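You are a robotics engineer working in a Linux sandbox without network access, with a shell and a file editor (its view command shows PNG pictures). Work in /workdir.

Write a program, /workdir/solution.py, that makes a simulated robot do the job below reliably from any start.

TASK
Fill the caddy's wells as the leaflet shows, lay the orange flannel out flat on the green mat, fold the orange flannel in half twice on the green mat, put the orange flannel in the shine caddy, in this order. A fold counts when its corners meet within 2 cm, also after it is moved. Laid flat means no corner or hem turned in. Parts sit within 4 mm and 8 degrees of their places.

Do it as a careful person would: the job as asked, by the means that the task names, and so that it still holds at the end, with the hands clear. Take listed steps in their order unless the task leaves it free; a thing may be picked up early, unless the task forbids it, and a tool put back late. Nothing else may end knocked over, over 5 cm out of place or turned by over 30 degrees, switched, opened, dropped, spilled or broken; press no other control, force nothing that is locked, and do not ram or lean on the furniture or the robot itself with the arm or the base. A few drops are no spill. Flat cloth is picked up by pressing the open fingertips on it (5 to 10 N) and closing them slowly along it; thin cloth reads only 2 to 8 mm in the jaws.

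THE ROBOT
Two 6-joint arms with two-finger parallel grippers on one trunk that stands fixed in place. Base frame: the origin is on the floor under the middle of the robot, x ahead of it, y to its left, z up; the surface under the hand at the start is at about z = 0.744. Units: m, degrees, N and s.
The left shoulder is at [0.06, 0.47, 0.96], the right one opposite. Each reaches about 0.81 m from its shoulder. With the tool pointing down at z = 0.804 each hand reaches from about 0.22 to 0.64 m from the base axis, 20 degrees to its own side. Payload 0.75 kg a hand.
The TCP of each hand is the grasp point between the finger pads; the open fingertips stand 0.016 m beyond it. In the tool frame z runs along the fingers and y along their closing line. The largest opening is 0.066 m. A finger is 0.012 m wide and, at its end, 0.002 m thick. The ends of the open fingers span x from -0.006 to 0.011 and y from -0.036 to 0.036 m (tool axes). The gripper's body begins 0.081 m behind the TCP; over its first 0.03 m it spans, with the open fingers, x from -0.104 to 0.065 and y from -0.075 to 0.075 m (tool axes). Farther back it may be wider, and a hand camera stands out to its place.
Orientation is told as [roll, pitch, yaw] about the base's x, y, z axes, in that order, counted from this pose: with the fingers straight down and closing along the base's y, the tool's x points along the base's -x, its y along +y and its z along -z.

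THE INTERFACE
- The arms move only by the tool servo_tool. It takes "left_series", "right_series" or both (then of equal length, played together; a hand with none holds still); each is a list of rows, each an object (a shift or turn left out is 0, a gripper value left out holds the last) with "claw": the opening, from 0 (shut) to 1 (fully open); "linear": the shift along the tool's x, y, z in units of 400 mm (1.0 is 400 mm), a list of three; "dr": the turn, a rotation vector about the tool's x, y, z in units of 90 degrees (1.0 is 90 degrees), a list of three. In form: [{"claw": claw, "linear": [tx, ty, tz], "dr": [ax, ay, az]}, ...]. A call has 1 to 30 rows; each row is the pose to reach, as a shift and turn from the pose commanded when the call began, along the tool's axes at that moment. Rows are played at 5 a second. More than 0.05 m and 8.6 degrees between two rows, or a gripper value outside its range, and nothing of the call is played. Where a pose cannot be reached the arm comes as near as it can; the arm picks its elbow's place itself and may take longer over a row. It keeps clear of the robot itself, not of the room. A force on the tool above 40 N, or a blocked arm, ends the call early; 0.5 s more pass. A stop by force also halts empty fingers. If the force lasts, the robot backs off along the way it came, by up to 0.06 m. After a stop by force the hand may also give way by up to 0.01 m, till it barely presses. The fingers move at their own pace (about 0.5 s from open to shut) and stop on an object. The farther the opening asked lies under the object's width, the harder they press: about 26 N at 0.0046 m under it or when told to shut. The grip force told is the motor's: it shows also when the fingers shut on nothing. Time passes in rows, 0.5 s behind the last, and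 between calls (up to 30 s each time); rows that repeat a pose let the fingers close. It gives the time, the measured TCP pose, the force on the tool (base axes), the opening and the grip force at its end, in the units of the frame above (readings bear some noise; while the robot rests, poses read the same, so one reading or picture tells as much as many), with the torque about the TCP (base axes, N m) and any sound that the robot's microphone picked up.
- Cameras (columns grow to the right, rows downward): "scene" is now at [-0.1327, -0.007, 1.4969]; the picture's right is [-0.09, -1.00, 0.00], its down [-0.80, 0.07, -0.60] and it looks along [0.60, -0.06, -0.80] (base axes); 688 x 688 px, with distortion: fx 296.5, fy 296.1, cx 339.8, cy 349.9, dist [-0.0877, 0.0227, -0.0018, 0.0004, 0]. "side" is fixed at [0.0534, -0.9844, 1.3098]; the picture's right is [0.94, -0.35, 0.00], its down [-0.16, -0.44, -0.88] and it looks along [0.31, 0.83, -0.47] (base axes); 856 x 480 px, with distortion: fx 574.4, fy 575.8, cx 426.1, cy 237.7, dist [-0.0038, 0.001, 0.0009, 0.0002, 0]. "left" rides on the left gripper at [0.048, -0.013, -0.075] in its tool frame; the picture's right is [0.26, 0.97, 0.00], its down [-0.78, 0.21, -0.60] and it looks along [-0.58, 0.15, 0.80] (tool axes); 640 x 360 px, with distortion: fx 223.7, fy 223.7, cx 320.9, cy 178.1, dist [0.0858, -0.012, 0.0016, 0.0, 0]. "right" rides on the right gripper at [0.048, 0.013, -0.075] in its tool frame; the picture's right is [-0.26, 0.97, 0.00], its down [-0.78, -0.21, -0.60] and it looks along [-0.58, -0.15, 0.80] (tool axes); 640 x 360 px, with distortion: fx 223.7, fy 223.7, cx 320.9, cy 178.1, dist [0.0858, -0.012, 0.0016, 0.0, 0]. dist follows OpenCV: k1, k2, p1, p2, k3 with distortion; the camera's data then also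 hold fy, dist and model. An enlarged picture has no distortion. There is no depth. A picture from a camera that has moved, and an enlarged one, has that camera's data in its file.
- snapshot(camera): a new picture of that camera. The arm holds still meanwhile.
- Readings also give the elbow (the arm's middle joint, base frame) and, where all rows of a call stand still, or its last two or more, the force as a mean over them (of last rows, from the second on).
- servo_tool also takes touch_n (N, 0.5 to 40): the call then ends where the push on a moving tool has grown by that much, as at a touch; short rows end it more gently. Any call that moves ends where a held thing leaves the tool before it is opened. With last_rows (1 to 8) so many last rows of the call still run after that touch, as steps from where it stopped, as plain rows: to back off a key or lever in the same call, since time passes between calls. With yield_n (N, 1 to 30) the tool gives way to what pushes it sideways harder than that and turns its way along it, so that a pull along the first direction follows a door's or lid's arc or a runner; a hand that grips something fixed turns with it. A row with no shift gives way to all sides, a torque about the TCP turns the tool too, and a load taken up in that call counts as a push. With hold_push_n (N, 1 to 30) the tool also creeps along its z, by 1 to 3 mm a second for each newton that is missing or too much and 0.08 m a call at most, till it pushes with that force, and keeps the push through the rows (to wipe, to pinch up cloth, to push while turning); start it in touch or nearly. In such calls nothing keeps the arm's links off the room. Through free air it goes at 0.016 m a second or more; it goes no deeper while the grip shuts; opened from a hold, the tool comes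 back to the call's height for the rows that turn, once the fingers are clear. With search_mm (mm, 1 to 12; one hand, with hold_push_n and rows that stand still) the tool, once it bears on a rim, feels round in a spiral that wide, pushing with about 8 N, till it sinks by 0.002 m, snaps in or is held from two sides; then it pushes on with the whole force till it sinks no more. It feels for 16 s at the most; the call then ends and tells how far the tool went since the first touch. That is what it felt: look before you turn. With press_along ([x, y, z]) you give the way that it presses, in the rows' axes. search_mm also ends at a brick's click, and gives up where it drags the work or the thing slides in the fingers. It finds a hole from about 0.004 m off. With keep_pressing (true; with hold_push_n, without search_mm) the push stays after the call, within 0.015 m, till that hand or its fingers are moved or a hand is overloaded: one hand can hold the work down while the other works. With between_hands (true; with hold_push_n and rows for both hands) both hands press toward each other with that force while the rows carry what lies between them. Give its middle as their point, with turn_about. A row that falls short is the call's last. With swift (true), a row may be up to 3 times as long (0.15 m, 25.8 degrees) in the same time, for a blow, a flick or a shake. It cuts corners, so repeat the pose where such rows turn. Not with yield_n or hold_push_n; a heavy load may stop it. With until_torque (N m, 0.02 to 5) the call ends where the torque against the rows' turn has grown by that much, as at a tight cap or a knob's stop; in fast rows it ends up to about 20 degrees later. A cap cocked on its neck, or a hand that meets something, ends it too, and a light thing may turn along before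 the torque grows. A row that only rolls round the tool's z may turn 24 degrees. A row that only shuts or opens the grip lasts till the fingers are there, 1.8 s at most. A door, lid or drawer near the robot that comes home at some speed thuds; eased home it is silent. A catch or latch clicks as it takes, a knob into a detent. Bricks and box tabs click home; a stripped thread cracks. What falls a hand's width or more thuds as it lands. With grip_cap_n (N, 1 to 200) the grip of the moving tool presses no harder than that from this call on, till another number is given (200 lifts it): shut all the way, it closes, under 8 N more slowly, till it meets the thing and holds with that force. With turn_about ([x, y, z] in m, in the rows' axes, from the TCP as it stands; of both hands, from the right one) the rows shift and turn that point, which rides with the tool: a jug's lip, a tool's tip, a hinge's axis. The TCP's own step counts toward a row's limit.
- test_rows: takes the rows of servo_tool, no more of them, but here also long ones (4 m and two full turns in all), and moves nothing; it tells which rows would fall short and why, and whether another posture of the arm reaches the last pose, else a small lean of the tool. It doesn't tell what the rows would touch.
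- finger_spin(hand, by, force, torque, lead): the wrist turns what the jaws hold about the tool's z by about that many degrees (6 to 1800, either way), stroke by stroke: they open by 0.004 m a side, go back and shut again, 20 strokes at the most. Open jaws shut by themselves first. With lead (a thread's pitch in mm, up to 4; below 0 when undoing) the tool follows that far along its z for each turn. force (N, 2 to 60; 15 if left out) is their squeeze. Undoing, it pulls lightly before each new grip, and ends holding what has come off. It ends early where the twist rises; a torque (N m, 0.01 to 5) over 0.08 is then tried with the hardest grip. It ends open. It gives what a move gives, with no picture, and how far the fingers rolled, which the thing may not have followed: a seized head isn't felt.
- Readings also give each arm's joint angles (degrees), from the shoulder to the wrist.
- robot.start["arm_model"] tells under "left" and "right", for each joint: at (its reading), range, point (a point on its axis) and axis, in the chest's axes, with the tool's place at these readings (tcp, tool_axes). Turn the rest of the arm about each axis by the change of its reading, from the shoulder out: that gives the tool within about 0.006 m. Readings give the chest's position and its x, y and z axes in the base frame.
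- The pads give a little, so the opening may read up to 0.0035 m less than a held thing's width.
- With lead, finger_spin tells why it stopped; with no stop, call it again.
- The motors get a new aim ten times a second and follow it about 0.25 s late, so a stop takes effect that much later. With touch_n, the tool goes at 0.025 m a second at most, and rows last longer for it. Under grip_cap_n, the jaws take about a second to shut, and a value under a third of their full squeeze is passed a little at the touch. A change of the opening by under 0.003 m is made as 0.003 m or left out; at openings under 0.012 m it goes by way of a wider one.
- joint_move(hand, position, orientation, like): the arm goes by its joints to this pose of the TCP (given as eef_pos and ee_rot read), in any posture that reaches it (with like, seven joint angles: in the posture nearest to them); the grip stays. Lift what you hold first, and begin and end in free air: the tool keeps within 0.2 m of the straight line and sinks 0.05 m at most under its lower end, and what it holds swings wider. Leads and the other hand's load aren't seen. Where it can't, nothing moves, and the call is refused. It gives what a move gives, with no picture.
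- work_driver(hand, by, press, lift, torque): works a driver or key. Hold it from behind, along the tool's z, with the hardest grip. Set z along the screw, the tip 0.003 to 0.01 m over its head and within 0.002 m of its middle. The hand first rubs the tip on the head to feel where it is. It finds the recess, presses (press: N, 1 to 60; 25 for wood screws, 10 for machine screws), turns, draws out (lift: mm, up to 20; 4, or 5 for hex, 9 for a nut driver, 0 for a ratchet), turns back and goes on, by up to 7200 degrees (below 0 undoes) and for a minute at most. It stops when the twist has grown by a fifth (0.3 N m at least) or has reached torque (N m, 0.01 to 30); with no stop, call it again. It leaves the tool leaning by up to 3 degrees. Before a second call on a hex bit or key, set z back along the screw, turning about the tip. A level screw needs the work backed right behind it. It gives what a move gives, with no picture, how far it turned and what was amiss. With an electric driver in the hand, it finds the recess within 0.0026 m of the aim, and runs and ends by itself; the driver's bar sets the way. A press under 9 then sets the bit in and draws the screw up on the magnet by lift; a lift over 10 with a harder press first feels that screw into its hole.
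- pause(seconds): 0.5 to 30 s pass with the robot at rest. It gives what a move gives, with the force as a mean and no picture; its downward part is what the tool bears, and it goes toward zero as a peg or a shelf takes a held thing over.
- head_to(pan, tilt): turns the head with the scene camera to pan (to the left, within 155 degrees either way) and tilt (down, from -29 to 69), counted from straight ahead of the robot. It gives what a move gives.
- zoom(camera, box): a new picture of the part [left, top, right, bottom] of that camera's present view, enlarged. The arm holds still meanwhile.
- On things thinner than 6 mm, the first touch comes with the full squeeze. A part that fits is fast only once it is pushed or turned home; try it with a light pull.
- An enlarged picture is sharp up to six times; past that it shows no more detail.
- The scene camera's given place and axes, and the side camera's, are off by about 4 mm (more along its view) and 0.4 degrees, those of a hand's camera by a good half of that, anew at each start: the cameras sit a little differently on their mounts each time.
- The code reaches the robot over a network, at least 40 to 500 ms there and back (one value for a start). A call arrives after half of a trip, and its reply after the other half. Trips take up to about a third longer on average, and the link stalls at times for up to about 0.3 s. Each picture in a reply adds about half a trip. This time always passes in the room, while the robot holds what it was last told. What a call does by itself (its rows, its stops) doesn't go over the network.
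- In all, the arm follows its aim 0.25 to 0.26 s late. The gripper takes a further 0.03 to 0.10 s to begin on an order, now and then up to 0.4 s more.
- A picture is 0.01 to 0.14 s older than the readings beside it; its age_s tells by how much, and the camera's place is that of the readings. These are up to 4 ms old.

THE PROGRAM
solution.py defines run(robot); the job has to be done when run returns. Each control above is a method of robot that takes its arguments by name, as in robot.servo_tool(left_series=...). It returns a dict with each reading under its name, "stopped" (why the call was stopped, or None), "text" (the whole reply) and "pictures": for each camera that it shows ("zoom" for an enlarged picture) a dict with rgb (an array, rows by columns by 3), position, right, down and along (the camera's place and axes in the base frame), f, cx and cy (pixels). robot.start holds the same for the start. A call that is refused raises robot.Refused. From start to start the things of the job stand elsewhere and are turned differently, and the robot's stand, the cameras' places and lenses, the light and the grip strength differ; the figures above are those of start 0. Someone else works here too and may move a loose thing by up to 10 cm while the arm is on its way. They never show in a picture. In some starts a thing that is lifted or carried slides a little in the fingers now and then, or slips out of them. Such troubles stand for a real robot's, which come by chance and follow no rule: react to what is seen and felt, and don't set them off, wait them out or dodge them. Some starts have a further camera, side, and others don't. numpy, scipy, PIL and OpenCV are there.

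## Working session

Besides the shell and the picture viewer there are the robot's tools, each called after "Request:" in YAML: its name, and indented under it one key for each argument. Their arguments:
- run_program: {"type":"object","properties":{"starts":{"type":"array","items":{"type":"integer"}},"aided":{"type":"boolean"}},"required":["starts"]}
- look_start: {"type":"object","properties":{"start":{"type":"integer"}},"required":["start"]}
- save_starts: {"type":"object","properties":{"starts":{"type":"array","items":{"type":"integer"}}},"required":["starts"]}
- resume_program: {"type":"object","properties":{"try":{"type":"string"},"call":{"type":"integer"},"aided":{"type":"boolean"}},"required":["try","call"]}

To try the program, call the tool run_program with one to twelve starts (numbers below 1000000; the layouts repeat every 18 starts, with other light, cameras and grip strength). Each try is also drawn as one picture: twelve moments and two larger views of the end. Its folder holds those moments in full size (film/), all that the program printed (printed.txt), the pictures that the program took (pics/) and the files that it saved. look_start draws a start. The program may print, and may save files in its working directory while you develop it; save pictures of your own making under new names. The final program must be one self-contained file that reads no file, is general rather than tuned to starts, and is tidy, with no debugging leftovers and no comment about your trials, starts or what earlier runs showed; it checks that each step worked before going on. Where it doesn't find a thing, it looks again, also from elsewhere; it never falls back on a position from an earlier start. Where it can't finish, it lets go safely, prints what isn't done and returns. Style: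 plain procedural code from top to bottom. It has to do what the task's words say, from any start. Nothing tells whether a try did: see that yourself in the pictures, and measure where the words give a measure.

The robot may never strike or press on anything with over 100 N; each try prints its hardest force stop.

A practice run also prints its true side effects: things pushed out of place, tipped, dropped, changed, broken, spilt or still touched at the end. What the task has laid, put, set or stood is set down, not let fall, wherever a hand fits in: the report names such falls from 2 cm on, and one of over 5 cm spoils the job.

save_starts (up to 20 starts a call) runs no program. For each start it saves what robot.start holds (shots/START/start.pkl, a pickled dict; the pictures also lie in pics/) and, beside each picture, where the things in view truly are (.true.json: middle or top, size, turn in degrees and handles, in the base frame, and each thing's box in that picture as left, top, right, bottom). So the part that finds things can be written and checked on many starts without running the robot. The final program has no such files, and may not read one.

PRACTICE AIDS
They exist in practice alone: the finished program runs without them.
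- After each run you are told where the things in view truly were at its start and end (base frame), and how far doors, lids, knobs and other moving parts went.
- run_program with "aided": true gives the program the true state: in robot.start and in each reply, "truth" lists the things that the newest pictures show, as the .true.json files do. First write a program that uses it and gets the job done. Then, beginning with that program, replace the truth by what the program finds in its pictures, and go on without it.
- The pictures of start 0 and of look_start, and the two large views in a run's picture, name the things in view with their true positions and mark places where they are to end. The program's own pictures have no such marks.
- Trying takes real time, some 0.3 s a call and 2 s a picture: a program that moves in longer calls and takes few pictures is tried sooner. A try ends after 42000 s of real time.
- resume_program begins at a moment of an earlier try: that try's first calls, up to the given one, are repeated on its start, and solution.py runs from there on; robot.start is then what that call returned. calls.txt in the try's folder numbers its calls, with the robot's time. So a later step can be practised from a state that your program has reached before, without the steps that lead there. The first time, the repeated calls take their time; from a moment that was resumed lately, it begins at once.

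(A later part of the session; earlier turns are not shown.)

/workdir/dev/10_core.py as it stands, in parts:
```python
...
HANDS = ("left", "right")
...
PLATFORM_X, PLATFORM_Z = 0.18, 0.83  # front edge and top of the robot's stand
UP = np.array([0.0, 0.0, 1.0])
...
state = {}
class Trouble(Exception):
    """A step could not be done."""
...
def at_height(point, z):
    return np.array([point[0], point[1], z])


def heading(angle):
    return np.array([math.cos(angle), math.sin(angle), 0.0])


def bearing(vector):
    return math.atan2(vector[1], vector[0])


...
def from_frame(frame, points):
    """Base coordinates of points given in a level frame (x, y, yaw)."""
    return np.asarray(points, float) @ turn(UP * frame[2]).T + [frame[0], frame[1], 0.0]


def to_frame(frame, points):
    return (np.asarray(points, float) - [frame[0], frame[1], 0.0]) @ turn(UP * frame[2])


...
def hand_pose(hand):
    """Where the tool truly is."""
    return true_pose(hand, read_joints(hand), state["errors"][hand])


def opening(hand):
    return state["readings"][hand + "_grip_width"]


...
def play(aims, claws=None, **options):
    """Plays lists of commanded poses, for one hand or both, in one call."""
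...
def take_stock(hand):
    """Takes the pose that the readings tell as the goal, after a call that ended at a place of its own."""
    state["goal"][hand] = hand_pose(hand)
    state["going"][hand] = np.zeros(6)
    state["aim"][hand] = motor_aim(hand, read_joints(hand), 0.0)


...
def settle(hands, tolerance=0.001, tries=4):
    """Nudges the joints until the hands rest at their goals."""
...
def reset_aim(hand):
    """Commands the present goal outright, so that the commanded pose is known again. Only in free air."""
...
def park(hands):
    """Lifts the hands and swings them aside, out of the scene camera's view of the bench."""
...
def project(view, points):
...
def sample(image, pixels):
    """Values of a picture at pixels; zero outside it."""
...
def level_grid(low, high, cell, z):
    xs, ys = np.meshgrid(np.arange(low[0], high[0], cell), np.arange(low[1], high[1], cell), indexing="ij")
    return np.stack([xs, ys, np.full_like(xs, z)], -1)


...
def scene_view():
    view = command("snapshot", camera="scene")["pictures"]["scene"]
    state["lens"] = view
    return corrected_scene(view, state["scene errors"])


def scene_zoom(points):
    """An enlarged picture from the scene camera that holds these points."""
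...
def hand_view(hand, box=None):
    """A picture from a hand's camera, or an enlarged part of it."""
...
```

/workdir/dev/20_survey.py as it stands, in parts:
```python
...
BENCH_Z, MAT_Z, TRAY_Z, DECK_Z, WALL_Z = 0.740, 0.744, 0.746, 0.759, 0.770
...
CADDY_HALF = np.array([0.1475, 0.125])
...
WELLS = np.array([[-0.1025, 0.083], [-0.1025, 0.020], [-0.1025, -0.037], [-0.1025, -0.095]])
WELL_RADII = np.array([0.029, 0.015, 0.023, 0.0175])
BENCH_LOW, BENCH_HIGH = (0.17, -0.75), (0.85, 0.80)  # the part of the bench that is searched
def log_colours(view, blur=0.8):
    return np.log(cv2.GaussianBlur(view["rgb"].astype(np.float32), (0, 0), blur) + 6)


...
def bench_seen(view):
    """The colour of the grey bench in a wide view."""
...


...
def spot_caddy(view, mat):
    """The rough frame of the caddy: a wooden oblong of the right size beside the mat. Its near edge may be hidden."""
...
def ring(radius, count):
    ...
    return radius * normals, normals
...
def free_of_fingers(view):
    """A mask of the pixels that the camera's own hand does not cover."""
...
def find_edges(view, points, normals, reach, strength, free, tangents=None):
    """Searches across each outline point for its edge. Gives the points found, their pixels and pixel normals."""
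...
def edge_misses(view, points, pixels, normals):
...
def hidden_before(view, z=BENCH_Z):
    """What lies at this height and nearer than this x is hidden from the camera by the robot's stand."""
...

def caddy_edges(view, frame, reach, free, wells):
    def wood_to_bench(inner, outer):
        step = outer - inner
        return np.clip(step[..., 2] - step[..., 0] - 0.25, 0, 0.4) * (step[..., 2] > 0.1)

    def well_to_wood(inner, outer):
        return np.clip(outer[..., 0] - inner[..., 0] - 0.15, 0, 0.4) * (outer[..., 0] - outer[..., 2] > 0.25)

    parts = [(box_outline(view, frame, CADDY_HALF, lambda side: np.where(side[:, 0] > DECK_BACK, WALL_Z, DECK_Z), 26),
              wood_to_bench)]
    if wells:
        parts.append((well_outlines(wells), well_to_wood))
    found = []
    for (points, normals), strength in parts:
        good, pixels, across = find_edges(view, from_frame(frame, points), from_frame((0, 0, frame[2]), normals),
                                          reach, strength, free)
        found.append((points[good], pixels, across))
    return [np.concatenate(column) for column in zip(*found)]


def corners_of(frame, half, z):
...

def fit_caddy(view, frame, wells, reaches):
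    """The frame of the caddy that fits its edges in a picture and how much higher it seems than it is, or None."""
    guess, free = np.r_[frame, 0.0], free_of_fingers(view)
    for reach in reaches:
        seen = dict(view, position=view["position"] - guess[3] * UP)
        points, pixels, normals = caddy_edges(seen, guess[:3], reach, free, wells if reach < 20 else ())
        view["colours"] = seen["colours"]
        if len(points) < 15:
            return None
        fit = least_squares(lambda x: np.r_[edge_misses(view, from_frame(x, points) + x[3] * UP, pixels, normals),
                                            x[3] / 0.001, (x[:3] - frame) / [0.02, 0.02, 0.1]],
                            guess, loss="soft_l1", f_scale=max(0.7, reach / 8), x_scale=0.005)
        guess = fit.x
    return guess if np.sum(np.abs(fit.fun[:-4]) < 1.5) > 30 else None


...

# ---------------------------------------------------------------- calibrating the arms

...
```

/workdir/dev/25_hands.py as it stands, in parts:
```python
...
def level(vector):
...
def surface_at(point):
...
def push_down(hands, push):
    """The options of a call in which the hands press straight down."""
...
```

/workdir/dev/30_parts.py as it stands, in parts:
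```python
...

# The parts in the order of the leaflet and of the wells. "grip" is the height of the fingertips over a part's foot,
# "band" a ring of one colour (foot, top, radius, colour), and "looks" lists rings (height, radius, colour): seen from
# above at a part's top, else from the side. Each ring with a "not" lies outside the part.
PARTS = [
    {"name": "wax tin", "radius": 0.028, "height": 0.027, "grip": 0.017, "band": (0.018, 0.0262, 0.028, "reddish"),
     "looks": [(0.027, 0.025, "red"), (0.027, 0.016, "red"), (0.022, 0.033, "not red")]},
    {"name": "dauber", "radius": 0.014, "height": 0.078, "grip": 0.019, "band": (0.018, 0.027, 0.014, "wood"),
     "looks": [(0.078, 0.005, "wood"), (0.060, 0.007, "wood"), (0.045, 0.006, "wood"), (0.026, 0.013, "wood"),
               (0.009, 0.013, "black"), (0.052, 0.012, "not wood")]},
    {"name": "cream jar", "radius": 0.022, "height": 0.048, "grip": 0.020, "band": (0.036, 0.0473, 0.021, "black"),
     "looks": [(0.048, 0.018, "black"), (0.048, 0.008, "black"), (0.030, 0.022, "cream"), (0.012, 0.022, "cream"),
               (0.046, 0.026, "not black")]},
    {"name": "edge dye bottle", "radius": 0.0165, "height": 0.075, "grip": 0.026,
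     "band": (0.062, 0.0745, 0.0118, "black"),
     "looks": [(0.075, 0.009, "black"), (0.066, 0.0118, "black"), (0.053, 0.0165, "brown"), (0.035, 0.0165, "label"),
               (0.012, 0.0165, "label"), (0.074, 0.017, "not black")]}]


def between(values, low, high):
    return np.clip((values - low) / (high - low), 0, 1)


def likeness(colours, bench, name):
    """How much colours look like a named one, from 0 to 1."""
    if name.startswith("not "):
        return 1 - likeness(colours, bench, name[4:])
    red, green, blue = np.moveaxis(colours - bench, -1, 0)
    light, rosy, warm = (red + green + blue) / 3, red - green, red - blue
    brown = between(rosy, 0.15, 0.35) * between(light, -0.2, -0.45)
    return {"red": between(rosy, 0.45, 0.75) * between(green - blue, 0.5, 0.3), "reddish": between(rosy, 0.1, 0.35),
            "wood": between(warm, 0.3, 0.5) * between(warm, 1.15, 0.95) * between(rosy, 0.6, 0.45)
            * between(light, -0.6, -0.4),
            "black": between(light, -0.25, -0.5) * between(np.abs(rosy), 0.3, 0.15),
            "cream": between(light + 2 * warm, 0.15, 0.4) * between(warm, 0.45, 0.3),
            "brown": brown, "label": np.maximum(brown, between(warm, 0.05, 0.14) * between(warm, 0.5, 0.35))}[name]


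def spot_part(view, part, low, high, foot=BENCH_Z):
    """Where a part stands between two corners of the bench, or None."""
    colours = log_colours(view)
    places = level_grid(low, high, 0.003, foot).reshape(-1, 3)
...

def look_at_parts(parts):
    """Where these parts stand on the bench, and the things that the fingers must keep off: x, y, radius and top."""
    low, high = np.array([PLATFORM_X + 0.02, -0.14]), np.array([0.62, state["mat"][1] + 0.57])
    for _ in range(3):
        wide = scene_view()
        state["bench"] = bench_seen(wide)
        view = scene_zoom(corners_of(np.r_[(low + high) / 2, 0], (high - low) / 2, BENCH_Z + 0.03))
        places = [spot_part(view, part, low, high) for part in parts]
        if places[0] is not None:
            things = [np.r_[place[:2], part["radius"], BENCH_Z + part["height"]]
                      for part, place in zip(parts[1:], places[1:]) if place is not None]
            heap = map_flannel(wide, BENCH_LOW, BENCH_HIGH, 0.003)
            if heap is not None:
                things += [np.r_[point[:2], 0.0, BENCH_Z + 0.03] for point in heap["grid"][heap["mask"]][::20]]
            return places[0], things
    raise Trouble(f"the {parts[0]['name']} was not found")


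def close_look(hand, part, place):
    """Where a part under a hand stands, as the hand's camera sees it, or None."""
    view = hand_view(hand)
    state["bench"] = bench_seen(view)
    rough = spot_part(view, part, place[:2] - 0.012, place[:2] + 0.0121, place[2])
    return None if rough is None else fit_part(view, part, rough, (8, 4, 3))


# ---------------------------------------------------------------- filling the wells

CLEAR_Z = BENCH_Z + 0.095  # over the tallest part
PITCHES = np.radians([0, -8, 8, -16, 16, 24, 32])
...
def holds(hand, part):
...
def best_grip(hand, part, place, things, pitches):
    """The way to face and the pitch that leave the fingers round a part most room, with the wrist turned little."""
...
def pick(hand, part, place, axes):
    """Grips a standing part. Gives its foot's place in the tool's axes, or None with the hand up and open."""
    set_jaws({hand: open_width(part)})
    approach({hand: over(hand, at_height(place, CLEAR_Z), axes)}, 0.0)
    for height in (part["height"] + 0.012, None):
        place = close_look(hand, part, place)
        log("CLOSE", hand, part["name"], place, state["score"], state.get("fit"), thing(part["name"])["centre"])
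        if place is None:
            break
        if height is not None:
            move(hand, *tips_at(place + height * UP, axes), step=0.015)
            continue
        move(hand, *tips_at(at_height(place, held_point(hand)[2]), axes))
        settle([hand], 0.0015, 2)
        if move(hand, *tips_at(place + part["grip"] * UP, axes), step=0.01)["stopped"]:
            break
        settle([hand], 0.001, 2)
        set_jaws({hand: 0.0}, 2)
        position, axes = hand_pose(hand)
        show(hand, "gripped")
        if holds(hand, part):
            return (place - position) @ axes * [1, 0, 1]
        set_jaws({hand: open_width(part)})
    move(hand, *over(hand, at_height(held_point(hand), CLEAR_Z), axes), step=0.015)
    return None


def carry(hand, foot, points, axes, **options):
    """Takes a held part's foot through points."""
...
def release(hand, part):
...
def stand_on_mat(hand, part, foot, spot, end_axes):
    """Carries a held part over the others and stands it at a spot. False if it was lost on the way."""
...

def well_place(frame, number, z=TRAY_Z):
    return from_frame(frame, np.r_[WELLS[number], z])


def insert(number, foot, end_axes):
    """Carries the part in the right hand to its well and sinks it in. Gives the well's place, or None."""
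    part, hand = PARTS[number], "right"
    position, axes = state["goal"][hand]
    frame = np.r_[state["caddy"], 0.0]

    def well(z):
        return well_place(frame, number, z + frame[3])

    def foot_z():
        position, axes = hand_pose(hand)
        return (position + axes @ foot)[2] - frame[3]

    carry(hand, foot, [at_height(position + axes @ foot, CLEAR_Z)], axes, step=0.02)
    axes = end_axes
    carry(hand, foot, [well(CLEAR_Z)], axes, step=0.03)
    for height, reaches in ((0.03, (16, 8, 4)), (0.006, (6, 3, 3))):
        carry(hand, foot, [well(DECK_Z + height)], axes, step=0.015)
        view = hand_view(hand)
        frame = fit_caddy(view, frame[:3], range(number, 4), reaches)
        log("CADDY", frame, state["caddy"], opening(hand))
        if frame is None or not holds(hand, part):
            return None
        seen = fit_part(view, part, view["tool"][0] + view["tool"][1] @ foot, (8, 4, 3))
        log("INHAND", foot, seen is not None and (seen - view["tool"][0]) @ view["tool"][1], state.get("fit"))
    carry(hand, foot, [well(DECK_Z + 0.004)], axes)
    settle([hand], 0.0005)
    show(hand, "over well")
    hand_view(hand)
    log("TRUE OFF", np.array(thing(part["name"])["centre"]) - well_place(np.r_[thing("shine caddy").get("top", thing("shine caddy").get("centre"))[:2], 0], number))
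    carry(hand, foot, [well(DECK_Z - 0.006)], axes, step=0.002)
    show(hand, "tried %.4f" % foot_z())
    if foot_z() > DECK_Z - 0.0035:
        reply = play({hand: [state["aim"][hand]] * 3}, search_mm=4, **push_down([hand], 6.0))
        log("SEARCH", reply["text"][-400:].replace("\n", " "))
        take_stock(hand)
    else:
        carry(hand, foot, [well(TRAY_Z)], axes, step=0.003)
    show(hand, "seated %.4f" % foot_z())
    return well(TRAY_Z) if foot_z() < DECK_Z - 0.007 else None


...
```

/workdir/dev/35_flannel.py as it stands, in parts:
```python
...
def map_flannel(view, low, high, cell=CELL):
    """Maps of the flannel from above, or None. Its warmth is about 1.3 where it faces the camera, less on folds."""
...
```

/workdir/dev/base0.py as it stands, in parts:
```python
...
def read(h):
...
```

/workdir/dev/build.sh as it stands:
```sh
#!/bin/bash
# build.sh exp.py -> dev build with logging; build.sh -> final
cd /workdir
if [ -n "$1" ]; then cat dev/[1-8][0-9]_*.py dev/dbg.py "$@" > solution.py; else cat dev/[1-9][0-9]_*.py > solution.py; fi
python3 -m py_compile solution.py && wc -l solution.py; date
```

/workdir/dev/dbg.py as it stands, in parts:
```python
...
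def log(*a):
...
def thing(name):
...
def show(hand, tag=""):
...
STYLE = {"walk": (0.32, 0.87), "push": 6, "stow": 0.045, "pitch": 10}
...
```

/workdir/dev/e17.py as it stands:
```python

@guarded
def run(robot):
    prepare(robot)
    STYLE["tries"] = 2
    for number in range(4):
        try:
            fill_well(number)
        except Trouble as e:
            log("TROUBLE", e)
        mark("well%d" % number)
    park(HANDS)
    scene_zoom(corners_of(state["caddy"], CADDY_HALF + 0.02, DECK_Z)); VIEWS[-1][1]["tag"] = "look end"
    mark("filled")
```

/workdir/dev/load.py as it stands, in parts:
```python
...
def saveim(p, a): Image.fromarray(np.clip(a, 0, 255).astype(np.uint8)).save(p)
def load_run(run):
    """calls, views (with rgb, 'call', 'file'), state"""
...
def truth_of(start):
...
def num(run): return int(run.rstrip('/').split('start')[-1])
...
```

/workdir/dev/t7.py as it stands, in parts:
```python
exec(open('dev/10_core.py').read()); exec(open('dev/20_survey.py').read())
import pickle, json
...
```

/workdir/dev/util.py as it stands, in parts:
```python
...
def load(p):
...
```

```bash
cd /workdir && python3 - <<'E'
s=open('dev/30_parts.py').read()
a=s.index('# The parts in the order'); b=s.index('def look_at_parts')
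new='''# The parts in the order of the leaflet and of the wells. "grip" is the height of the fingertips over a part's foot,
# "shape" a stack of cylinders (foot, top, radius), and "warmth" the range of log(red / blue) on its top.
PARTS = [
    {"name": "wax tin", "radius": 0.028, "height": 0.027, "grip": 0.017, "warmth": (0.3, 2.0),
     "shape": [(0.0, 0.018, 0.027), (0.018, 0.0262, 0.028)]},
    {"name": "dauber", "radius": 0.014, "height": 0.078, "grip": 0.019, "warmth": (0.25, 1.15),
     "shape": [(0.0, 0.018, 0.0135), (0.018, 0.026, 0.014), (0.032, 0.064, 0.0068), (0.067, 0.074, 0.0088)]},
    {"name": "cream jar", "radius": 0.022, "height": 0.048, "grip": 0.020, "warmth": (-0.4, 0.25),
     "shape": [(0.001, 0.033, 0.022), (0.036, 0.0473, 0.021)]},
    {"name": "edge dye bottle", "radius": 0.0165, "height": 0.075, "grip": 0.026, "warmth": (-0.4, 0.25),
     "shape": [(0.001, 0.053, 0.0165), (0.062, 0.0745, 0.0118)]}]


def outline_marks(part, eye):
    """Points on the edges that a part shows to an eye in its own xz plane, and the way that these edges run."""
    points, tangents = [], []
    for low, high, radius in part["shape"]:
        circle, normals = ring(radius, round(1300 * radius))
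        for z in (low, high):
            points.append(circle + z * UP)
            tangents.append(np.cross(normals, UP))
        for sign in (1, -1):
            heights = np.arange(low + 0.002, high, 0.005)
            points.append(radius * heading(sign * math.acos(radius / max(eye[0], radius))) + heights[:, None] * UP)
            tangents.append(np.tile(UP, (len(heights), 1)))
    points, tangents = np.concatenate(points), np.concatenate(tangents)
    sight = (eye - points) / np.linalg.norm(eye - points, axis=1, keepdims=True)
    x, y, z = np.moveaxis(points + np.arange(0.001, 0.1, 0.001)[:, None, None] * sight, -1, 0)
    hidden = np.any([(z > low) & (z < high) & (np.hypot(x, y) < radius - 1e-4) for low, high, radius in part["shape"]],
                    (0, 1))
    return points[~hidden], tangents[~hidden]


def edge_field(view, blur):
    """For each pixel, the doubled direction of its colour edge, of unit length where that edge is distinct."""
    if ("edges", blur) not in view:
        across, down = (cv2.Sobel(log_colours(view, blur), -1, *order) / 8 for order in ((1, 0), (0, 1)))
        view["edges", blur] = (np.stack([(across ** 2 - down ** 2).sum(-1), 2 * (across * down).sum(-1)], -1)
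                               / ((across ** 2 + down ** 2).sum(-1, keepdims=True) + (0.05 / blur) ** 2))
    return view["edges", blur]


def match_part(view, part, places, cell):
    """How well a picture agrees with a part standing at each of some places that lie near together."""
    eyes = view["position"] - places
    eye = np.array([np.linalg.norm(eyes.mean(0)[:2]), 0.0, eyes[0, 2]])
    points, tangents = outline_marks(part, eye)
    turns = Rotation.from_rotvec(-np.arctan2(eyes[:, 1], eyes[:, 0])[:, None] * UP).as_matrix()
    marks = places[:, None] + points @ turns
    pixels = project(view, marks)
    along = (project(view, marks + 0.001 * tangents @ turns) - pixels) @ [1, 1j]
    field = edge_field(view, max(1, round(0.4 * cell * view["f"] / np.linalg.norm(eye))))
    agree = -(sample(field, pixels) @ [1, -1j] * (along / (np.abs(along) + 1e-9)) ** 2).real
    shown = (sample(free_of_fingers(view), pixels) * (marks[..., 0] > hidden_before(view, marks[..., 2]))
             * ((marks - view["position"]) @ view["along"] > 0.02))
    top = places[:, None] + ring(0.7 * part["shape"][-1][2], 8)[0] + part["height"] * UP
    warmth = (np.log(sample(view["rgb"], project(view, top)) + 6.0) - state["bench"]) @ [1, 0, -1]
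    tinted = np.mean((warmth > part["warmth"][0]) & (warmth < part["warmth"][1]), 1)
    return (agree * shown).sum(1) / np.maximum(shown.sum(1), 0.6 * len(points)) * np.minimum(0.4 + tinted, 1)


def spot_part(view, part, places):
    """The place, near one of these, where a picture shows a part standing, or None."""
    _, tiles = np.unique(np.floor((places - places.min(0)) / 0.1), axis=0, return_inverse=True)
    scores = np.zeros(len(places))
    for tile in range(tiles.max() + 1):
        scores[tiles.ravel() == tile] = match_part(view, part, places[tiles.ravel() == tile], 0.003)
    near = around(places[scores.argmax()], 0.003, 0.0005)
    scores = match_part(view, part, near, 0.0005)
    state["score"] = scores.max()
    if scores.max() < 0.42:
        return None
    return np.average(near, axis=0, weights=np.maximum(scores - 0.9 * scores.max(), 0))


def around(place, reach, cell):
    return level_grid(place - reach, place + reach + cell / 2, cell, place[2]).reshape(-1, 3)


'''
s=s[:a]+new+s[b:]
a=s.index('def look_at_parts'); b=s.index('# ---------------------------------------------------------------- filling')
s=s[:a]+'''def look_at_parts(parts):
    """Where the first of these parts stands, or None, and what the fingers must keep off: x, y, radius and top."""
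    low, high = np.array([PLATFORM_X + 0.02, -0.14]), np.array([0.62, state["mat"][1] + 0.57])
    places = level_grid(low, high, 0.003, BENCH_Z + 0.001).reshape(-1, 3)
    places = places[np.any(np.abs(to_frame(state["caddy"], places)[:, :2]) > CADDY_HALF, 1)]
    wide = scene_view()
    state["bench"] = bench_seen(wide)
    view = scene_zoom(corners_of(np.r_[(low + high) / 2, 0], (high - low) / 2, BENCH_Z + 0.03))
    found = [spot_part(view, part, places) for part in parts]
    things = [np.r_[place[:2], part["radius"], BENCH_Z + part["height"]]
              for part, place in zip(parts[1:], found[1:]) if place is not None]
    heap = map_flannel(wide, BENCH_LOW, BENCH_HIGH, 0.003)
    if heap is not None:
        things += [np.r_[point[:2], 0.0, BENCH_Z + 0.03] for point in heap["grid"][heap["mask"]][::20]]
    return found[0], things


def close_look(hand, part, place):
    """Where a part under a hand stands, as the hand's camera sees it, or None."""
    view = hand_view(hand)
    state["bench"] = bench_seen(view)
    return spot_part(view, part, around(place, 0.014, 0.002))


'''+s[b:]
open('dev/30_parts.py','w').write(s)
E
cat > dev/t23.py <<'E'
exec(open('/workdir/dev/load.py').read())
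import time
mode=sys.argv[1]
for run in sys.argv[2:]:
    calls, views, st = load_run(run); state.update(st)
    t0=truth_of(num(run)); off=np.r_[st['mat'][:2]-t0['green mat']['top'][:2],0]
    done=set(); out=[]
    for i,v in enumerate(views):
        if 'hand' not in v and np.any(v.get('dist',0)): state['bench']=bench_seen(v); continue
        for part in PARTS:
            t=v['truth'].get(part['name']) or t0[part['name']]; c=np.array(t['centre'])+off; c[2]=t['foot_top_z'][0]
            if mode=='zoom' and 'hand' not in v and v['f']<1100:
                key=(part['name'],tuple(np.round(c,2)))
                if key in done or c[1]<-.14: continue
                done.add(key); tt=time.time()
                low, high = np.array([PLATFORM_X + 0.02, -0.14]), np.array([0.62, state["mat"][1] + 0.57])
                places = level_grid(low, high, 0.003, BENCH_Z + 0.001).reshape(-1, 3)
                places = places[np.any(np.abs(to_frame(state["caddy"], places)[:, :2]) > CADDY_HALF, 1)]
                p=spot_part(v,part,places); sc=state['score']; tt=time.time()-tt
                q=spot_part(v,part,places[np.linalg.norm((places-c)[:,:2],axis=1)>0.03])
                print(num(run),v['call'],part['name'][:8],'%.2f'%sc,p is not None and np.round(1000*(p-c)[:2],1),'false %.2f'%state['score'],'%.1fs'%tt)
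            if mode=='hand' and 'hand' in v and np.linalg.norm((v['tool'][0]-c)[:2])<0.03:
                state['bench']=bench_seen(v)
                p=spot_part(v,part,around(c+[.003,-.004,0],0.014,0.002)); sc=state['score']
                spot_part(v,part,around(c+[.0,.035,0],0.014,0.002)); f1=state['score']
                spot_part(v,part,around(c+[.035,0,0],0.014,0.002)); f2=state['score']
                print(num(run),v['call'],v['hand'][0],part['name'][:8],'z%.3f'%c[2],'%.2f'%sc,p is not None and np.round(1000*(p-c)[:2],1),'false %.2f %.2f'%(f1,f2))
E
python3 dev/t23.py zoom runs/026_*;python3 dev/t23.py hand runs/026_*
```

```text
1 7 wax tin 0.86 [-1.  -0.1] false 0.35 0.3s
1 7 dauber 0.75 [ 0.1 -1.2] false 0.19 0.3s
1 7 cream ja 0.81 [ 0.6 -0.2] false 0.42 0.3s
1 7 edge dye 0.74 [ 0.6 -0.2] false 0.29 0.3s
1 37 wax tin 0.86 [ 2.9 -1. ] false 0.35 0.4s
12 7 wax tin 0.72 [ 0.9 -0.6] false 0.34 0.4s
12 7 dauber 0.75 [ 0.2 -0.7] false 0.28 0.4s
12 7 cream ja 0.84 [ 0.5 -0. ] false 0.39 0.4s
12 7 edge dye 0.72 [ 1.  -0.1] false 0.30 0.3s
12 116 dauber 0.79 [ 4.5 -0.2] false 0.28 0.4s
12 145 dauber 0.78 [ 4.  -0.4] false 0.28 0.4s
14 7 wax tin 0.71 [-4.2  0.2] false 0.38 0.4s
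14 7 dauber 0.47 [-3.1  0.9] false 0.28 0.4s
14 7 cream ja 0.79 [-4.4  1. ] false 0.36 0.4s
14 7 edge dye 0.69 [-3.6  0.2] false 0.40 0.3s
14 37 wax tin 0.89 [-2.  -0.7] false 0.38 0.4s
14 111 edge dye 0.67 [-1.3  0.6] false 0.40 0.4s
7 7 wax tin 0.83 [-0.  -0.1] false 0.38 0.3s
7 7 dauber 0.71 [0.1 0.5] false 0.25 0.3s
7 7 cream ja 0.78 [0.9 0.2] false 0.45 0.3s
7 7 edge dye 0.77 [1.1 0.1] false 0.32 0.2s
7 35 wax tin 0.88 [ 2.7 -0.6] false 0.38 0.3s
7 133 cream ja 0.75 [2.  0.1] false 0.43 0.3s
1 10 l wax tin z0.740 0.91 [-0.3 -1. ] false 0.06 0.10
1 12 l wax tin z0.740 0.87 [-0.5 -1.5] false 0.04 0.09
1 29 r wax tin z0.744 0.93 [0.9 0.2] false 0.14 0.12
1 40 r wax tin z0.744 0.94 [ 1.  -0.1] false 0.10 0.10
1 49 l dauber z0.740 0.76 [-0.4 -2.8] false 0.07 0.09
1 51 l dauber z0.740 0.80 [-0.7 -2.5] false 0.08 0.11
1 67 r dauber z0.744 0.81 [-0.2  0. ] false 0.06 0.12
1 69 r dauber z0.744 0.81 [-0.1 -0.1] false 0.05 0.12
1 80 r dauber z0.783 0.47 [ 1.1 -0.1] false 0.15 0.09
1 82 r dauber z0.760 0.54 [ 1.5 -0.1] false 0.11 0.21
1 88 r dauber z0.762 0.51 [2.2 0.5] false 0.13 0.18
1 94 r dauber z0.746 0.71 [1.4 0.4] false 0.24 0.16
1 129 r wax tin z0.744 0.95 [0.7 0.1] false 0.07 0.11
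1 138 r wax tin z0.744 0.94 [ 0.4 -0. ] false 0.07 0.15
12 10 l wax tin z0.740 0.91 [-3.8 -3.1] false 0.05 0.04
12 12 l wax tin z0.740 0.87 [-3.6 -3.7] false 0.04 0.10
12 28 r wax tin z0.744 0.94 [ 1.1 -0.3] false 0.10 0.08
12 30 r wax tin z0.744 0.90 [ 0.9 -0.2] false 0.11 0.07
12 41 r wax tin z0.788 0.86 [ 3.3 -0.5] false 0.08 0.22
12 43 r wax tin z0.766 0.84 [ 2.5 -0.8] false 0.08 0.19
12 49 r wax tin z0.768 0.88 [ 2.4 -0.2] false 0.08 0.17
12 55 r wax tin z0.746 0.84 [ 2.9 -0.4] false 0.11 0.26
12 72 l dauber z0.740 0.71 [-8.8 -4. ] false 0.04 0.02
12 74 l dauber z0.740 0.72 [-9.  -3.9] false 0.05 0.04
12 89 r dauber z0.744 0.79 [0.6 0.4] false 0.05 0.06
12 91 r dauber z0.744 0.80 [0.8 0.6] false 0.07 0.05
12 102 r dauber z0.788 0.51 [ 2.3 -0.5] false 0.11 0.08
12 104 r dauber z0.765 0.51 [ 3.5 -1.1] false 0.13 0.15
12 119 r dauber z0.744 0.79 [0.8 0.3] false 0.07 0.05
12 121 r dauber z0.744 0.79 [0.8 0.4] false 0.07 0.05
12 131 r dauber z0.788 0.46 [ 3.5 -1. ] false 0.11 0.10
12 133 r dauber z0.765 0.52 [ 2.8 -1.4] false 0.16 0.18
12 166 l edge dye z0.740 0.77 [-3.8 -2. ] false 0.12 0.13
12 175 l edge dye z0.740 0.75 [-3.6 -2. ] false 0.11 0.10
14 10 l wax tin z0.740 0.90 [1.3 1.4] false 0.12 0.05
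14 12 l wax tin z0.740 0.91 [1.1 1. ] false 0.22 0.13
14 29 r wax tin z0.744 0.93 [-1.1 -0. ] false 0.16 0.04
14 40 r wax tin z0.744 0.94 [-1.4  0.3] false 0.12 0.06
14 42 r wax tin z0.744 0.88 [-1.7  0.2] false 0.17 0.10
14 51 l dauber z0.740 0.77 [-0.5  0.1] false 0.04 0.09
14 69 l cream ja z0.740 0.86 [0.6 1. ] false 0.09 0.21
14 78 l cream ja z0.740 0.85 [0.5 0.9] false 0.08 0.19
14 87 l edge dye z0.740 0.70 [ 0.3 -1.1] false 0.17 0.23
14 89 l edge dye z0.740 0.74 [ 0.4 -1. ] false 0.16 0.22
14 105 r edge dye z0.744 0.68 [-2.6  1.2] false 0.29 0.22
14 114 r edge dye z0.744 0.71 [-2.4  1.1] false 0.25 0.20
7 10 l wax tin z0.740 0.92 [ 0.5 -0. ] false 0.07 0.06
7 12 l wax tin z0.740 0.89 [0.7 0.5] false 0.14 0.16
7 29 r wax tin z0.744 0.93 [1.3 0.8] false 0.18 0.12
7 38 r wax tin z0.744 0.92 [1.5 1.2] false 0.21 0.10
7 40 r wax tin z0.744 0.91 [1.3 1. ] false 0.27 0.09
7 50 r wax tin z0.790 0.77 [0.3 0.4] false 0.08 0.15
7 52 r wax tin z0.766 0.85 [0.1 0.5] false 0.06 0.20
7 58 r wax tin z0.764 0.85 [0.7 0. ] false 0.06 0.20
7 64 r wax tin z0.746 0.85 [ 0.6 -0.1] false 0.13 0.20
7 90 l cream ja z0.740 0.86 [-0.2  0.5] false 0.28 0.03
7 92 l cream ja z0.740 0.85 [-0.  1.] false 0.23 0.10
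7 109 r cream ja z0.744 0.82 [ 0.5 -0.2] false 0.16 0.14
7 111 r cream ja z0.744 0.82 [0.3 0.5] false 0.14 0.16
7 121 r cream ja z0.787 0.72 [ 0.1 -1.2] false 0.27 0.18
7 136 l edge dye z0.740 0.64 [0.2 0.2] false 0.14 0.19
7 145 l edge dye z0.740 0.64 [0.4 0.1] false 0.15 0.19
7 154 l edge dye z0.740 0.62 [0.3 0.2] false 0.14 0.20
```

```bash
cd /workdir && cat > dev/t24.py <<'E'
exec(open('/workdir/dev/load.py').read())
tiles=[]
for run in sys.argv[1:]:
    calls, views, st = load_run(run); state.update(st)
    t0=truth_of(num(run)); off=np.r_[st['mat'][:2]-t0['green mat']['top'][:2],0]
    for i,v in enumerate(views):
        if v.get('hand')!='right' or v['tool'][0][1]>-.15 or v['opening']>0.06: continue
        for k,part in enumerate(PARTS):
            t=v['truth'].get(part['name']) or t0[part['name']]; c=np.array(t['centre'])+off; c[2]=t['foot_top_z'][0]
            if np.linalg.norm((v['tool'][0]-c)[:2])<0.03 and c[2]>.75:
                state['bench']=bench_seen(v); P,A=v['tool']; f=(c-P)@A
                g=np.array([[x,0,z] for x in np.arange(-.008,.012,.001) for z in np.arange(.026,.05,.001)])
                sc=match_part(v,part,P+g@A.T,.001); w=np.maximum(sc-.93*sc.max(),0)
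                pts,px,nn=caddy_edges(v,st['caddy'],8,free_of_fingers(v),range(k,4))
                print(num(run),v['call'],part['name'],'true',f,'est',np.average(g,0,w),'%.2f'%sc.max(),'edges',len(pts),fit_caddy(v,st['caddy'],range(k,4),(16,8,4)))
                im=v['rgb'].copy()
                for p in px: cv2.circle(im,tuple(np.round(p).astype(int)),2,(0,255,255),-1)
                if v['call'] in (80,121,104,50,102,82): tiles.append(im)
saveim('/workdir/pics/m.png',np.vstack([np.hstack(tiles[i:i+2]) for i in range(0,len(tiles)-1,2)]))
E
python3 dev/t24.py runs/026_*
```

```text
1 80 dauber true [ 0.0033 -0.0004  0.0372] est [0.0045 0.     0.0342] 0.38 edges 41 [ 0.4863 -0.4568  0.0065  0.0007]
1 82 dauber true [ 0.0032 -0.0003  0.037 ] est [0.005 0.    0.03 ] 0.47 edges 34 [ 0.4864 -0.4563  0.0118  0.0002]
1 88 dauber true [0.0043 0.0008 0.0369] est [0.0041 0.     0.0336] 0.54 edges 39 [ 0.4866 -0.4567  0.0067  0.0003]
12 41 wax tin true [0.0041 0.0011 0.0304] est [0.0002 0.     0.0363] 0.79 edges 63 [ 0.385  -0.406   0.0062  0.0015]
12 43 wax tin true [0.0034 0.0009 0.0301] est [-0.0001  0.      0.0364] 0.78 edges 56 [ 0.3849 -0.4055  0.0086  0.0017]
12 49 wax tin true [0.0038 0.0004 0.0303] est [0.0007 0.     0.0344] 0.80 edges 58 [ 0.3849 -0.4059  0.0061  0.0016]
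12 102 dauber true [0.0046 0.0009 0.0345] est [0.0043 0.     0.0339] 0.35 edges 33 [ 0.3846 -0.4052  0.0101  0.0011]
12 104 dauber true [0.0047 0.0014 0.0349] est [0.0051 0.     0.03  ] 0.46 edges 30 None
12 131 dauber true [0.0048 0.0013 0.0328] est [0.0033 0.     0.0364] 0.33 edges 34 [ 0.3848 -0.4054  0.0082  0.0009]
12 133 dauber true [0.0044 0.001  0.0332] est [0.0045 0.     0.0288] 0.44 edges 34 None
7 50 wax tin true [ 0.0047 -0.0013  0.0334] est [0.0023 0.     0.0404] 0.79 edges 86 [ 0.431  -0.4548 -0.0022  0.0013]
7 52 wax tin true [ 0.0047 -0.0015  0.0334] est [0.0025 0.     0.0394] 0.80 edges 68 [ 0.431  -0.4548 -0.0008  0.0007]
7 58 wax tin true [ 0.0048 -0.0008  0.034 ] est [0.0028 0.     0.0401] 0.79 edges 63 [ 0.431  -0.4549 -0.0011  0.0009]
7 121 cream jar true [ 0.0064 -0.0002  0.0356] est [0.0048 0.     0.0365] 0.72 edges 9 None
```

View /workdir/pics/m.png

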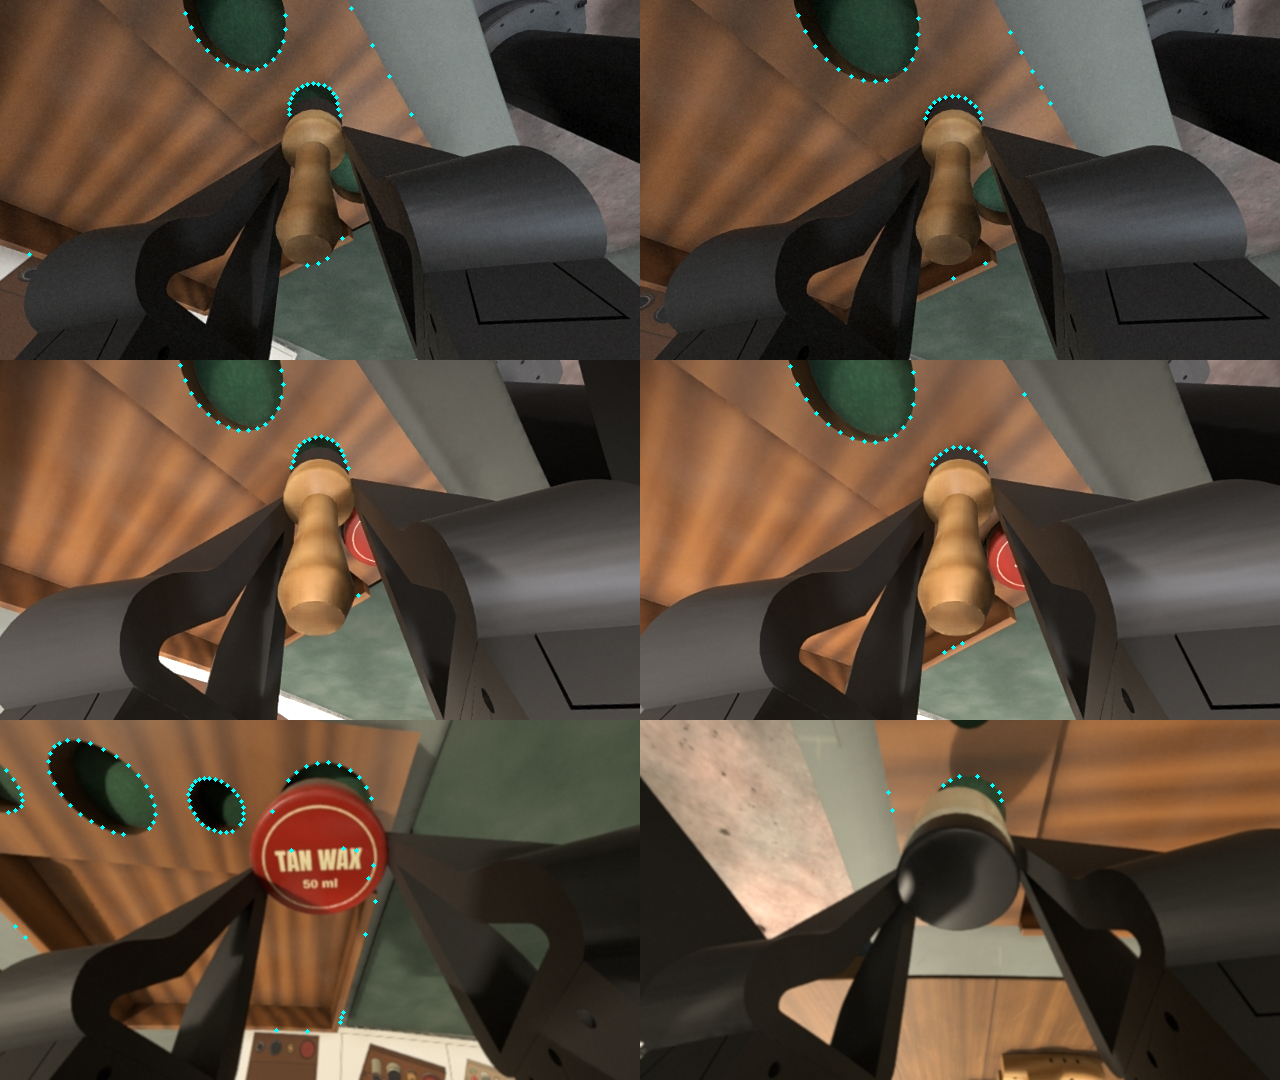

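```bash
cd /workdir && python3 - <<'E'
def sub(path, a, b):
    s=open(path).read(); assert s.count(a)==1, (path,a); open(path,'w').write(s.replace(a,b))
s=open('dev/20_survey.py').read()
a=s.index('def fit_caddy'); b=s.index('# ---------------------------------------------------------------- calibrating')
s=s[:a]+'''def fit_caddy(view, frame, wells):
    """The frame of the caddy that fits its edges in a picture, or None."""
    for reach in (22, 10, 5, 4):
        points, pixels, normals = caddy_edges(view, frame, reach, free_of_fingers(view), wells if reach < 20 else ())
        if len(points) < 15:
            return None
        fit = least_squares(lambda x: edge_misses(view, from_frame(x, points), pixels, normals), frame, loss="soft_l1",
                            f_scale=max(0.7, reach / 8), x_scale=0.005)
        frame = fit.x
    return frame if np.sum(np.abs(fit.fun) < 1.5) > 30 else None


def find_caddy(wells):
    """Finds the caddy anew, given the numbers of its empty wells. The hands must be out of the way."""
    for attempt in range(3):
        rough = spot_caddy(scene_view(), state["mat"])
        if rough is not None:
            found = fit_caddy(scene_zoom(corners_of(rough, CADDY_HALF + 0.03, DECK_Z)), rough, wells)
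            if found is not None:
                state["caddy"] = found
                return
    raise Trouble("the caddy was not found")


'''+s[b:]
s=s.replace('''    def well_to_wood(inner, outer):
        return np.clip(outer[..., 0] - inner[..., 0] - 0.15, 0, 0.4) * (outer[..., 0] - outer[..., 2] > 0.25)

''','')
s=s.replace('''def caddy_edges(view, frame, reach, free, wells):
''','''def well_to_wood(inner, outer):
    return np.clip(outer[..., 0] - inner[..., 0] - 0.15, 0, 0.4) * (outer[..., 0] - outer[..., 2] > 0.25)


def caddy_edges(view, frame, reach, free, wells):
''')
open('dev/20_survey.py','w').write(s)

s=open('dev/30_parts.py').read()
s=s.replace('''# ---------------------------------------------------------------- filling''','''def well_place(number):
    return from_frame(state["caddy"], np.r_[WELLS[number], TRAY_Z])


def well_seen(view, number, foot):
    """Where a well is, from the arc of its rim that a hand's camera sees past the part held over it, or None."""
    place, free = well_place(number), free_of_fingers(view)
    body = np.concatenate([ring(radius + 0.0005, 16)[0] + z * UP for *ends, radius in PARTS[number]["shape"] for z in ends])
    cv2.fillConvexPoly(free, cv2.convexHull(np.int32(project(view, view["tool"][0] + view["tool"][1] @ foot + body))), 0)
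    circle, normals = ring(WELL_RADII[number], 90)
    for reach in (12, 6, 3):
        good, pixels, across = find_edges(view, at_height(place, DECK_Z) + circle, normals, reach, well_to_wood, free)
        fit = least_squares(lambda x: np.r_[edge_misses(view, at_height(x, DECK_Z) + circle[good], pixels, across),
                                            (x - well_place(number)[:2]) / 0.003],
                            place[:2], loss="soft_l1", x_scale=0.002)
        place = at_height(fit.x, TRAY_Z)
    state["fit"] = np.sum(np.abs(fit.fun[:-2]) < 1.0)
    return place if np.sum(np.abs(fit.fun[:-2]) < 1.0) >= 12 else None


# ---------------------------------------------------------------- filling''')
a=s.index('def well_place(frame')
s=s[:a]+'''def insert(number, foot, end_axes):
    """Carries the part in the right hand to its well and sinks it in. Gives the well's place, or None."""
    part, hand = PARTS[number], "right"

    def depth():
        position, axes = hand_pose(hand)
        return DECK_Z - (position + axes @ foot)[2]

    position, axes = state["goal"][hand]
    carry(hand, foot, [at_height(position + axes @ foot, CLEAR_Z)], axes, step=0.02)
    if holds(hand, part):
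        carry(hand, foot, [at_height(well_place(number), z) for z in (CLEAR_Z, DECK_Z + 0.045)], end_axes, step=0.03)
    well = well_seen(hand_view(hand), number, foot)
    log("WELL", well is not None and 1000 * (well - well_place(number)), state["fit"], opening(hand))
    if well is None or not holds(hand, part):
        return None
    carry(hand, foot, [at_height(well, DECK_Z + 0.005)], end_axes, step=0.012)
    settle([hand], 0.0006)
    show(hand, "over well")
    carry(hand, foot, [at_height(well, DECK_Z - 0.006)], end_axes, step=0.002)
    show(hand, "tried %.4f" % depth())
    if depth() < 0.003:
        reply = play({hand: [state["aim"][hand]] * 3}, search_mm=4, **push_down([hand], 6.0))
        log("SEARCH", reply["text"][-400:].replace("\\n", " "))
        take_stock(hand)
    else:
        carry(hand, foot, [well], end_axes, step=0.003)
    show(hand, "seated %.4f" % depth())
    return well if depth() > 0.007 and holds(hand, part) else None


def fill_well(number):
    """The left hand stands a part on the mat, where the right hand takes it to its well."""
    part = PARTS[number]
    spot = np.array([max(0.32, state["mat"][0] - 0.14), -0.015, MAT_Z])
    place = None
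    for _ in range(STYLE.get("tries", 6)):
        if place is None:
            park(HANDS)
            find_caddy(range(number, 4))
            place, things = look_at_parts(PARTS[number:])
            log("SEEN", part["name"], place, thing(part["name"])["centre"], thing(part["name"])["tilt"], state["caddy"])
            if place is None:
                continue
            place = surface_at(place)
        seated = [np.r_[well_place(k)[:2], PARTS[k]["radius"], TRAY_Z + PARTS[k]["height"]] for k in range(number)]
        well_axes, pitch = best_grip("right", part, well_place(number), seated, PITCHES)
        log("WELL GRIP", pitch, well_axes is not None and math.degrees(bearing(np.cross(well_axes[:, 1], UP))))
        if well_axes is None:
            break
        if best_grip("right", part, place, things, [pitch])[0] is None:
            axes, left_pitch = best_grip("left", part, place, things, PITCHES)
            if axes is None:
                break
            foot = pick("left", part, place, axes)
            stood = foot is not None and stand_on_mat("left", part, foot, spot,
                                                      best_grip("left", part, spot, things, [left_pitch])[0])
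            place = spot if stood else None
            if place is None:
                continue
            park(["left"])
        axes = best_grip("right", part, place, things, [pitch])[0]
        foot, place = pick("right", part, place, axes), None
        if foot is None:
            continue
        well = insert(number, foot, well_axes)
        if well is None:
            reset_aim("right")
            stand_on_mat("right", part, foot, spot, best_grip("right", part, spot, things, [pitch])[0])
            continue
        release("right", part)
        reset_aim("right")
        seen = close_look("right", part, well)
        log("CHECK", seen is not None and 1000 * (seen - well), state["score"], thing(part["name"])["foot_top_z"])
        if seen is not None and np.linalg.norm(seen - well) < 0.003:
            return
    raise Trouble(f"the {part['name']} is not in its well")
'''
s=s.replace('''log("CLOSE", hand, part["name"], place, state["score"], state.get("fit"), thing(part["name"])["centre"])''','''log("CLOSE", hand, part["name"], place, "%.2f" % state["score"], thing(part["name"])["centre"])''')
open('dev/30_parts.py','w').write(s)
E
cat > dev/t24.py <<'E'
exec(open('/workdir/dev/load.py').read())
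for run in sys.argv[1:]:
    calls, views, st = load_run(run); state.update(st)
    t0=truth_of(num(run)); off=np.r_[st['mat'][:2]-t0['green mat']['top'][:2],0]
    for i,v in enumerate(views):
        if v.get('hand')!='right' or v['tool'][0][1]>-.15 or v['opening']>0.06: continue
        for k,part in enumerate(PARTS):
            t=v['truth'].get(part['name']) or t0[part['name']]; c=np.array(t['centre'])+off; c[2]=t['foot_top_z'][0]
            if np.linalg.norm((v['tool'][0]-c)[:2])<0.03 and c[2]>.77:
                P,A=v['tool']; f=(c-P)@A*[1,0,1]; w=well_seen(v,k,f)
                print(num(run),v['call'],part['name'],w is not None and 1000*(w-well_place(k)),state['fit'])
E
python3 dev/t24.py runs/026_*
```

```text
1 80 dauber [0.0995 0.4816 0.    ] 38
12 41 wax tin False 0
12 102 dauber [-0.6344  0.4254  0.    ] 27
12 131 dauber [-0.4214  0.308   0.    ] 36
7 50 wax tin [1.6589 1.1254 0.    ] 29
7 121 cream jar [-0.2354 -0.9214  0.    ] 20
```

```bash
cd /workdir && python3 - <<'E'
def sub(path, a, b):
    s=open(path).read(); assert s.count(a)==1, (path,a); open(path,'w').write(s.replace(a,b))
sub('dev/30_parts.py','''        carry(hand, foot, [at_height(well_place(number), z) for z in (CLEAR_Z, DECK_Z + 0.045)], end_axes, step=0.03)
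''','''        lookout_point = well_place(number) - 0.008 * level(end_axes[:, 0])
        carry(hand, foot, [at_height(lookout_point, z) for z in (CLEAR_Z, DECK_Z + 0.045)], end_axes, step=0.03)
''')
sub('dev/e17.py','''    STYLE["tries"] = 2
''','''    STYLE["tries"] = 4
''')
E
dev/build.sh dev/_cache.py dev/e17.py
```

```text
1737 solution.py
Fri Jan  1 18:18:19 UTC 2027
```

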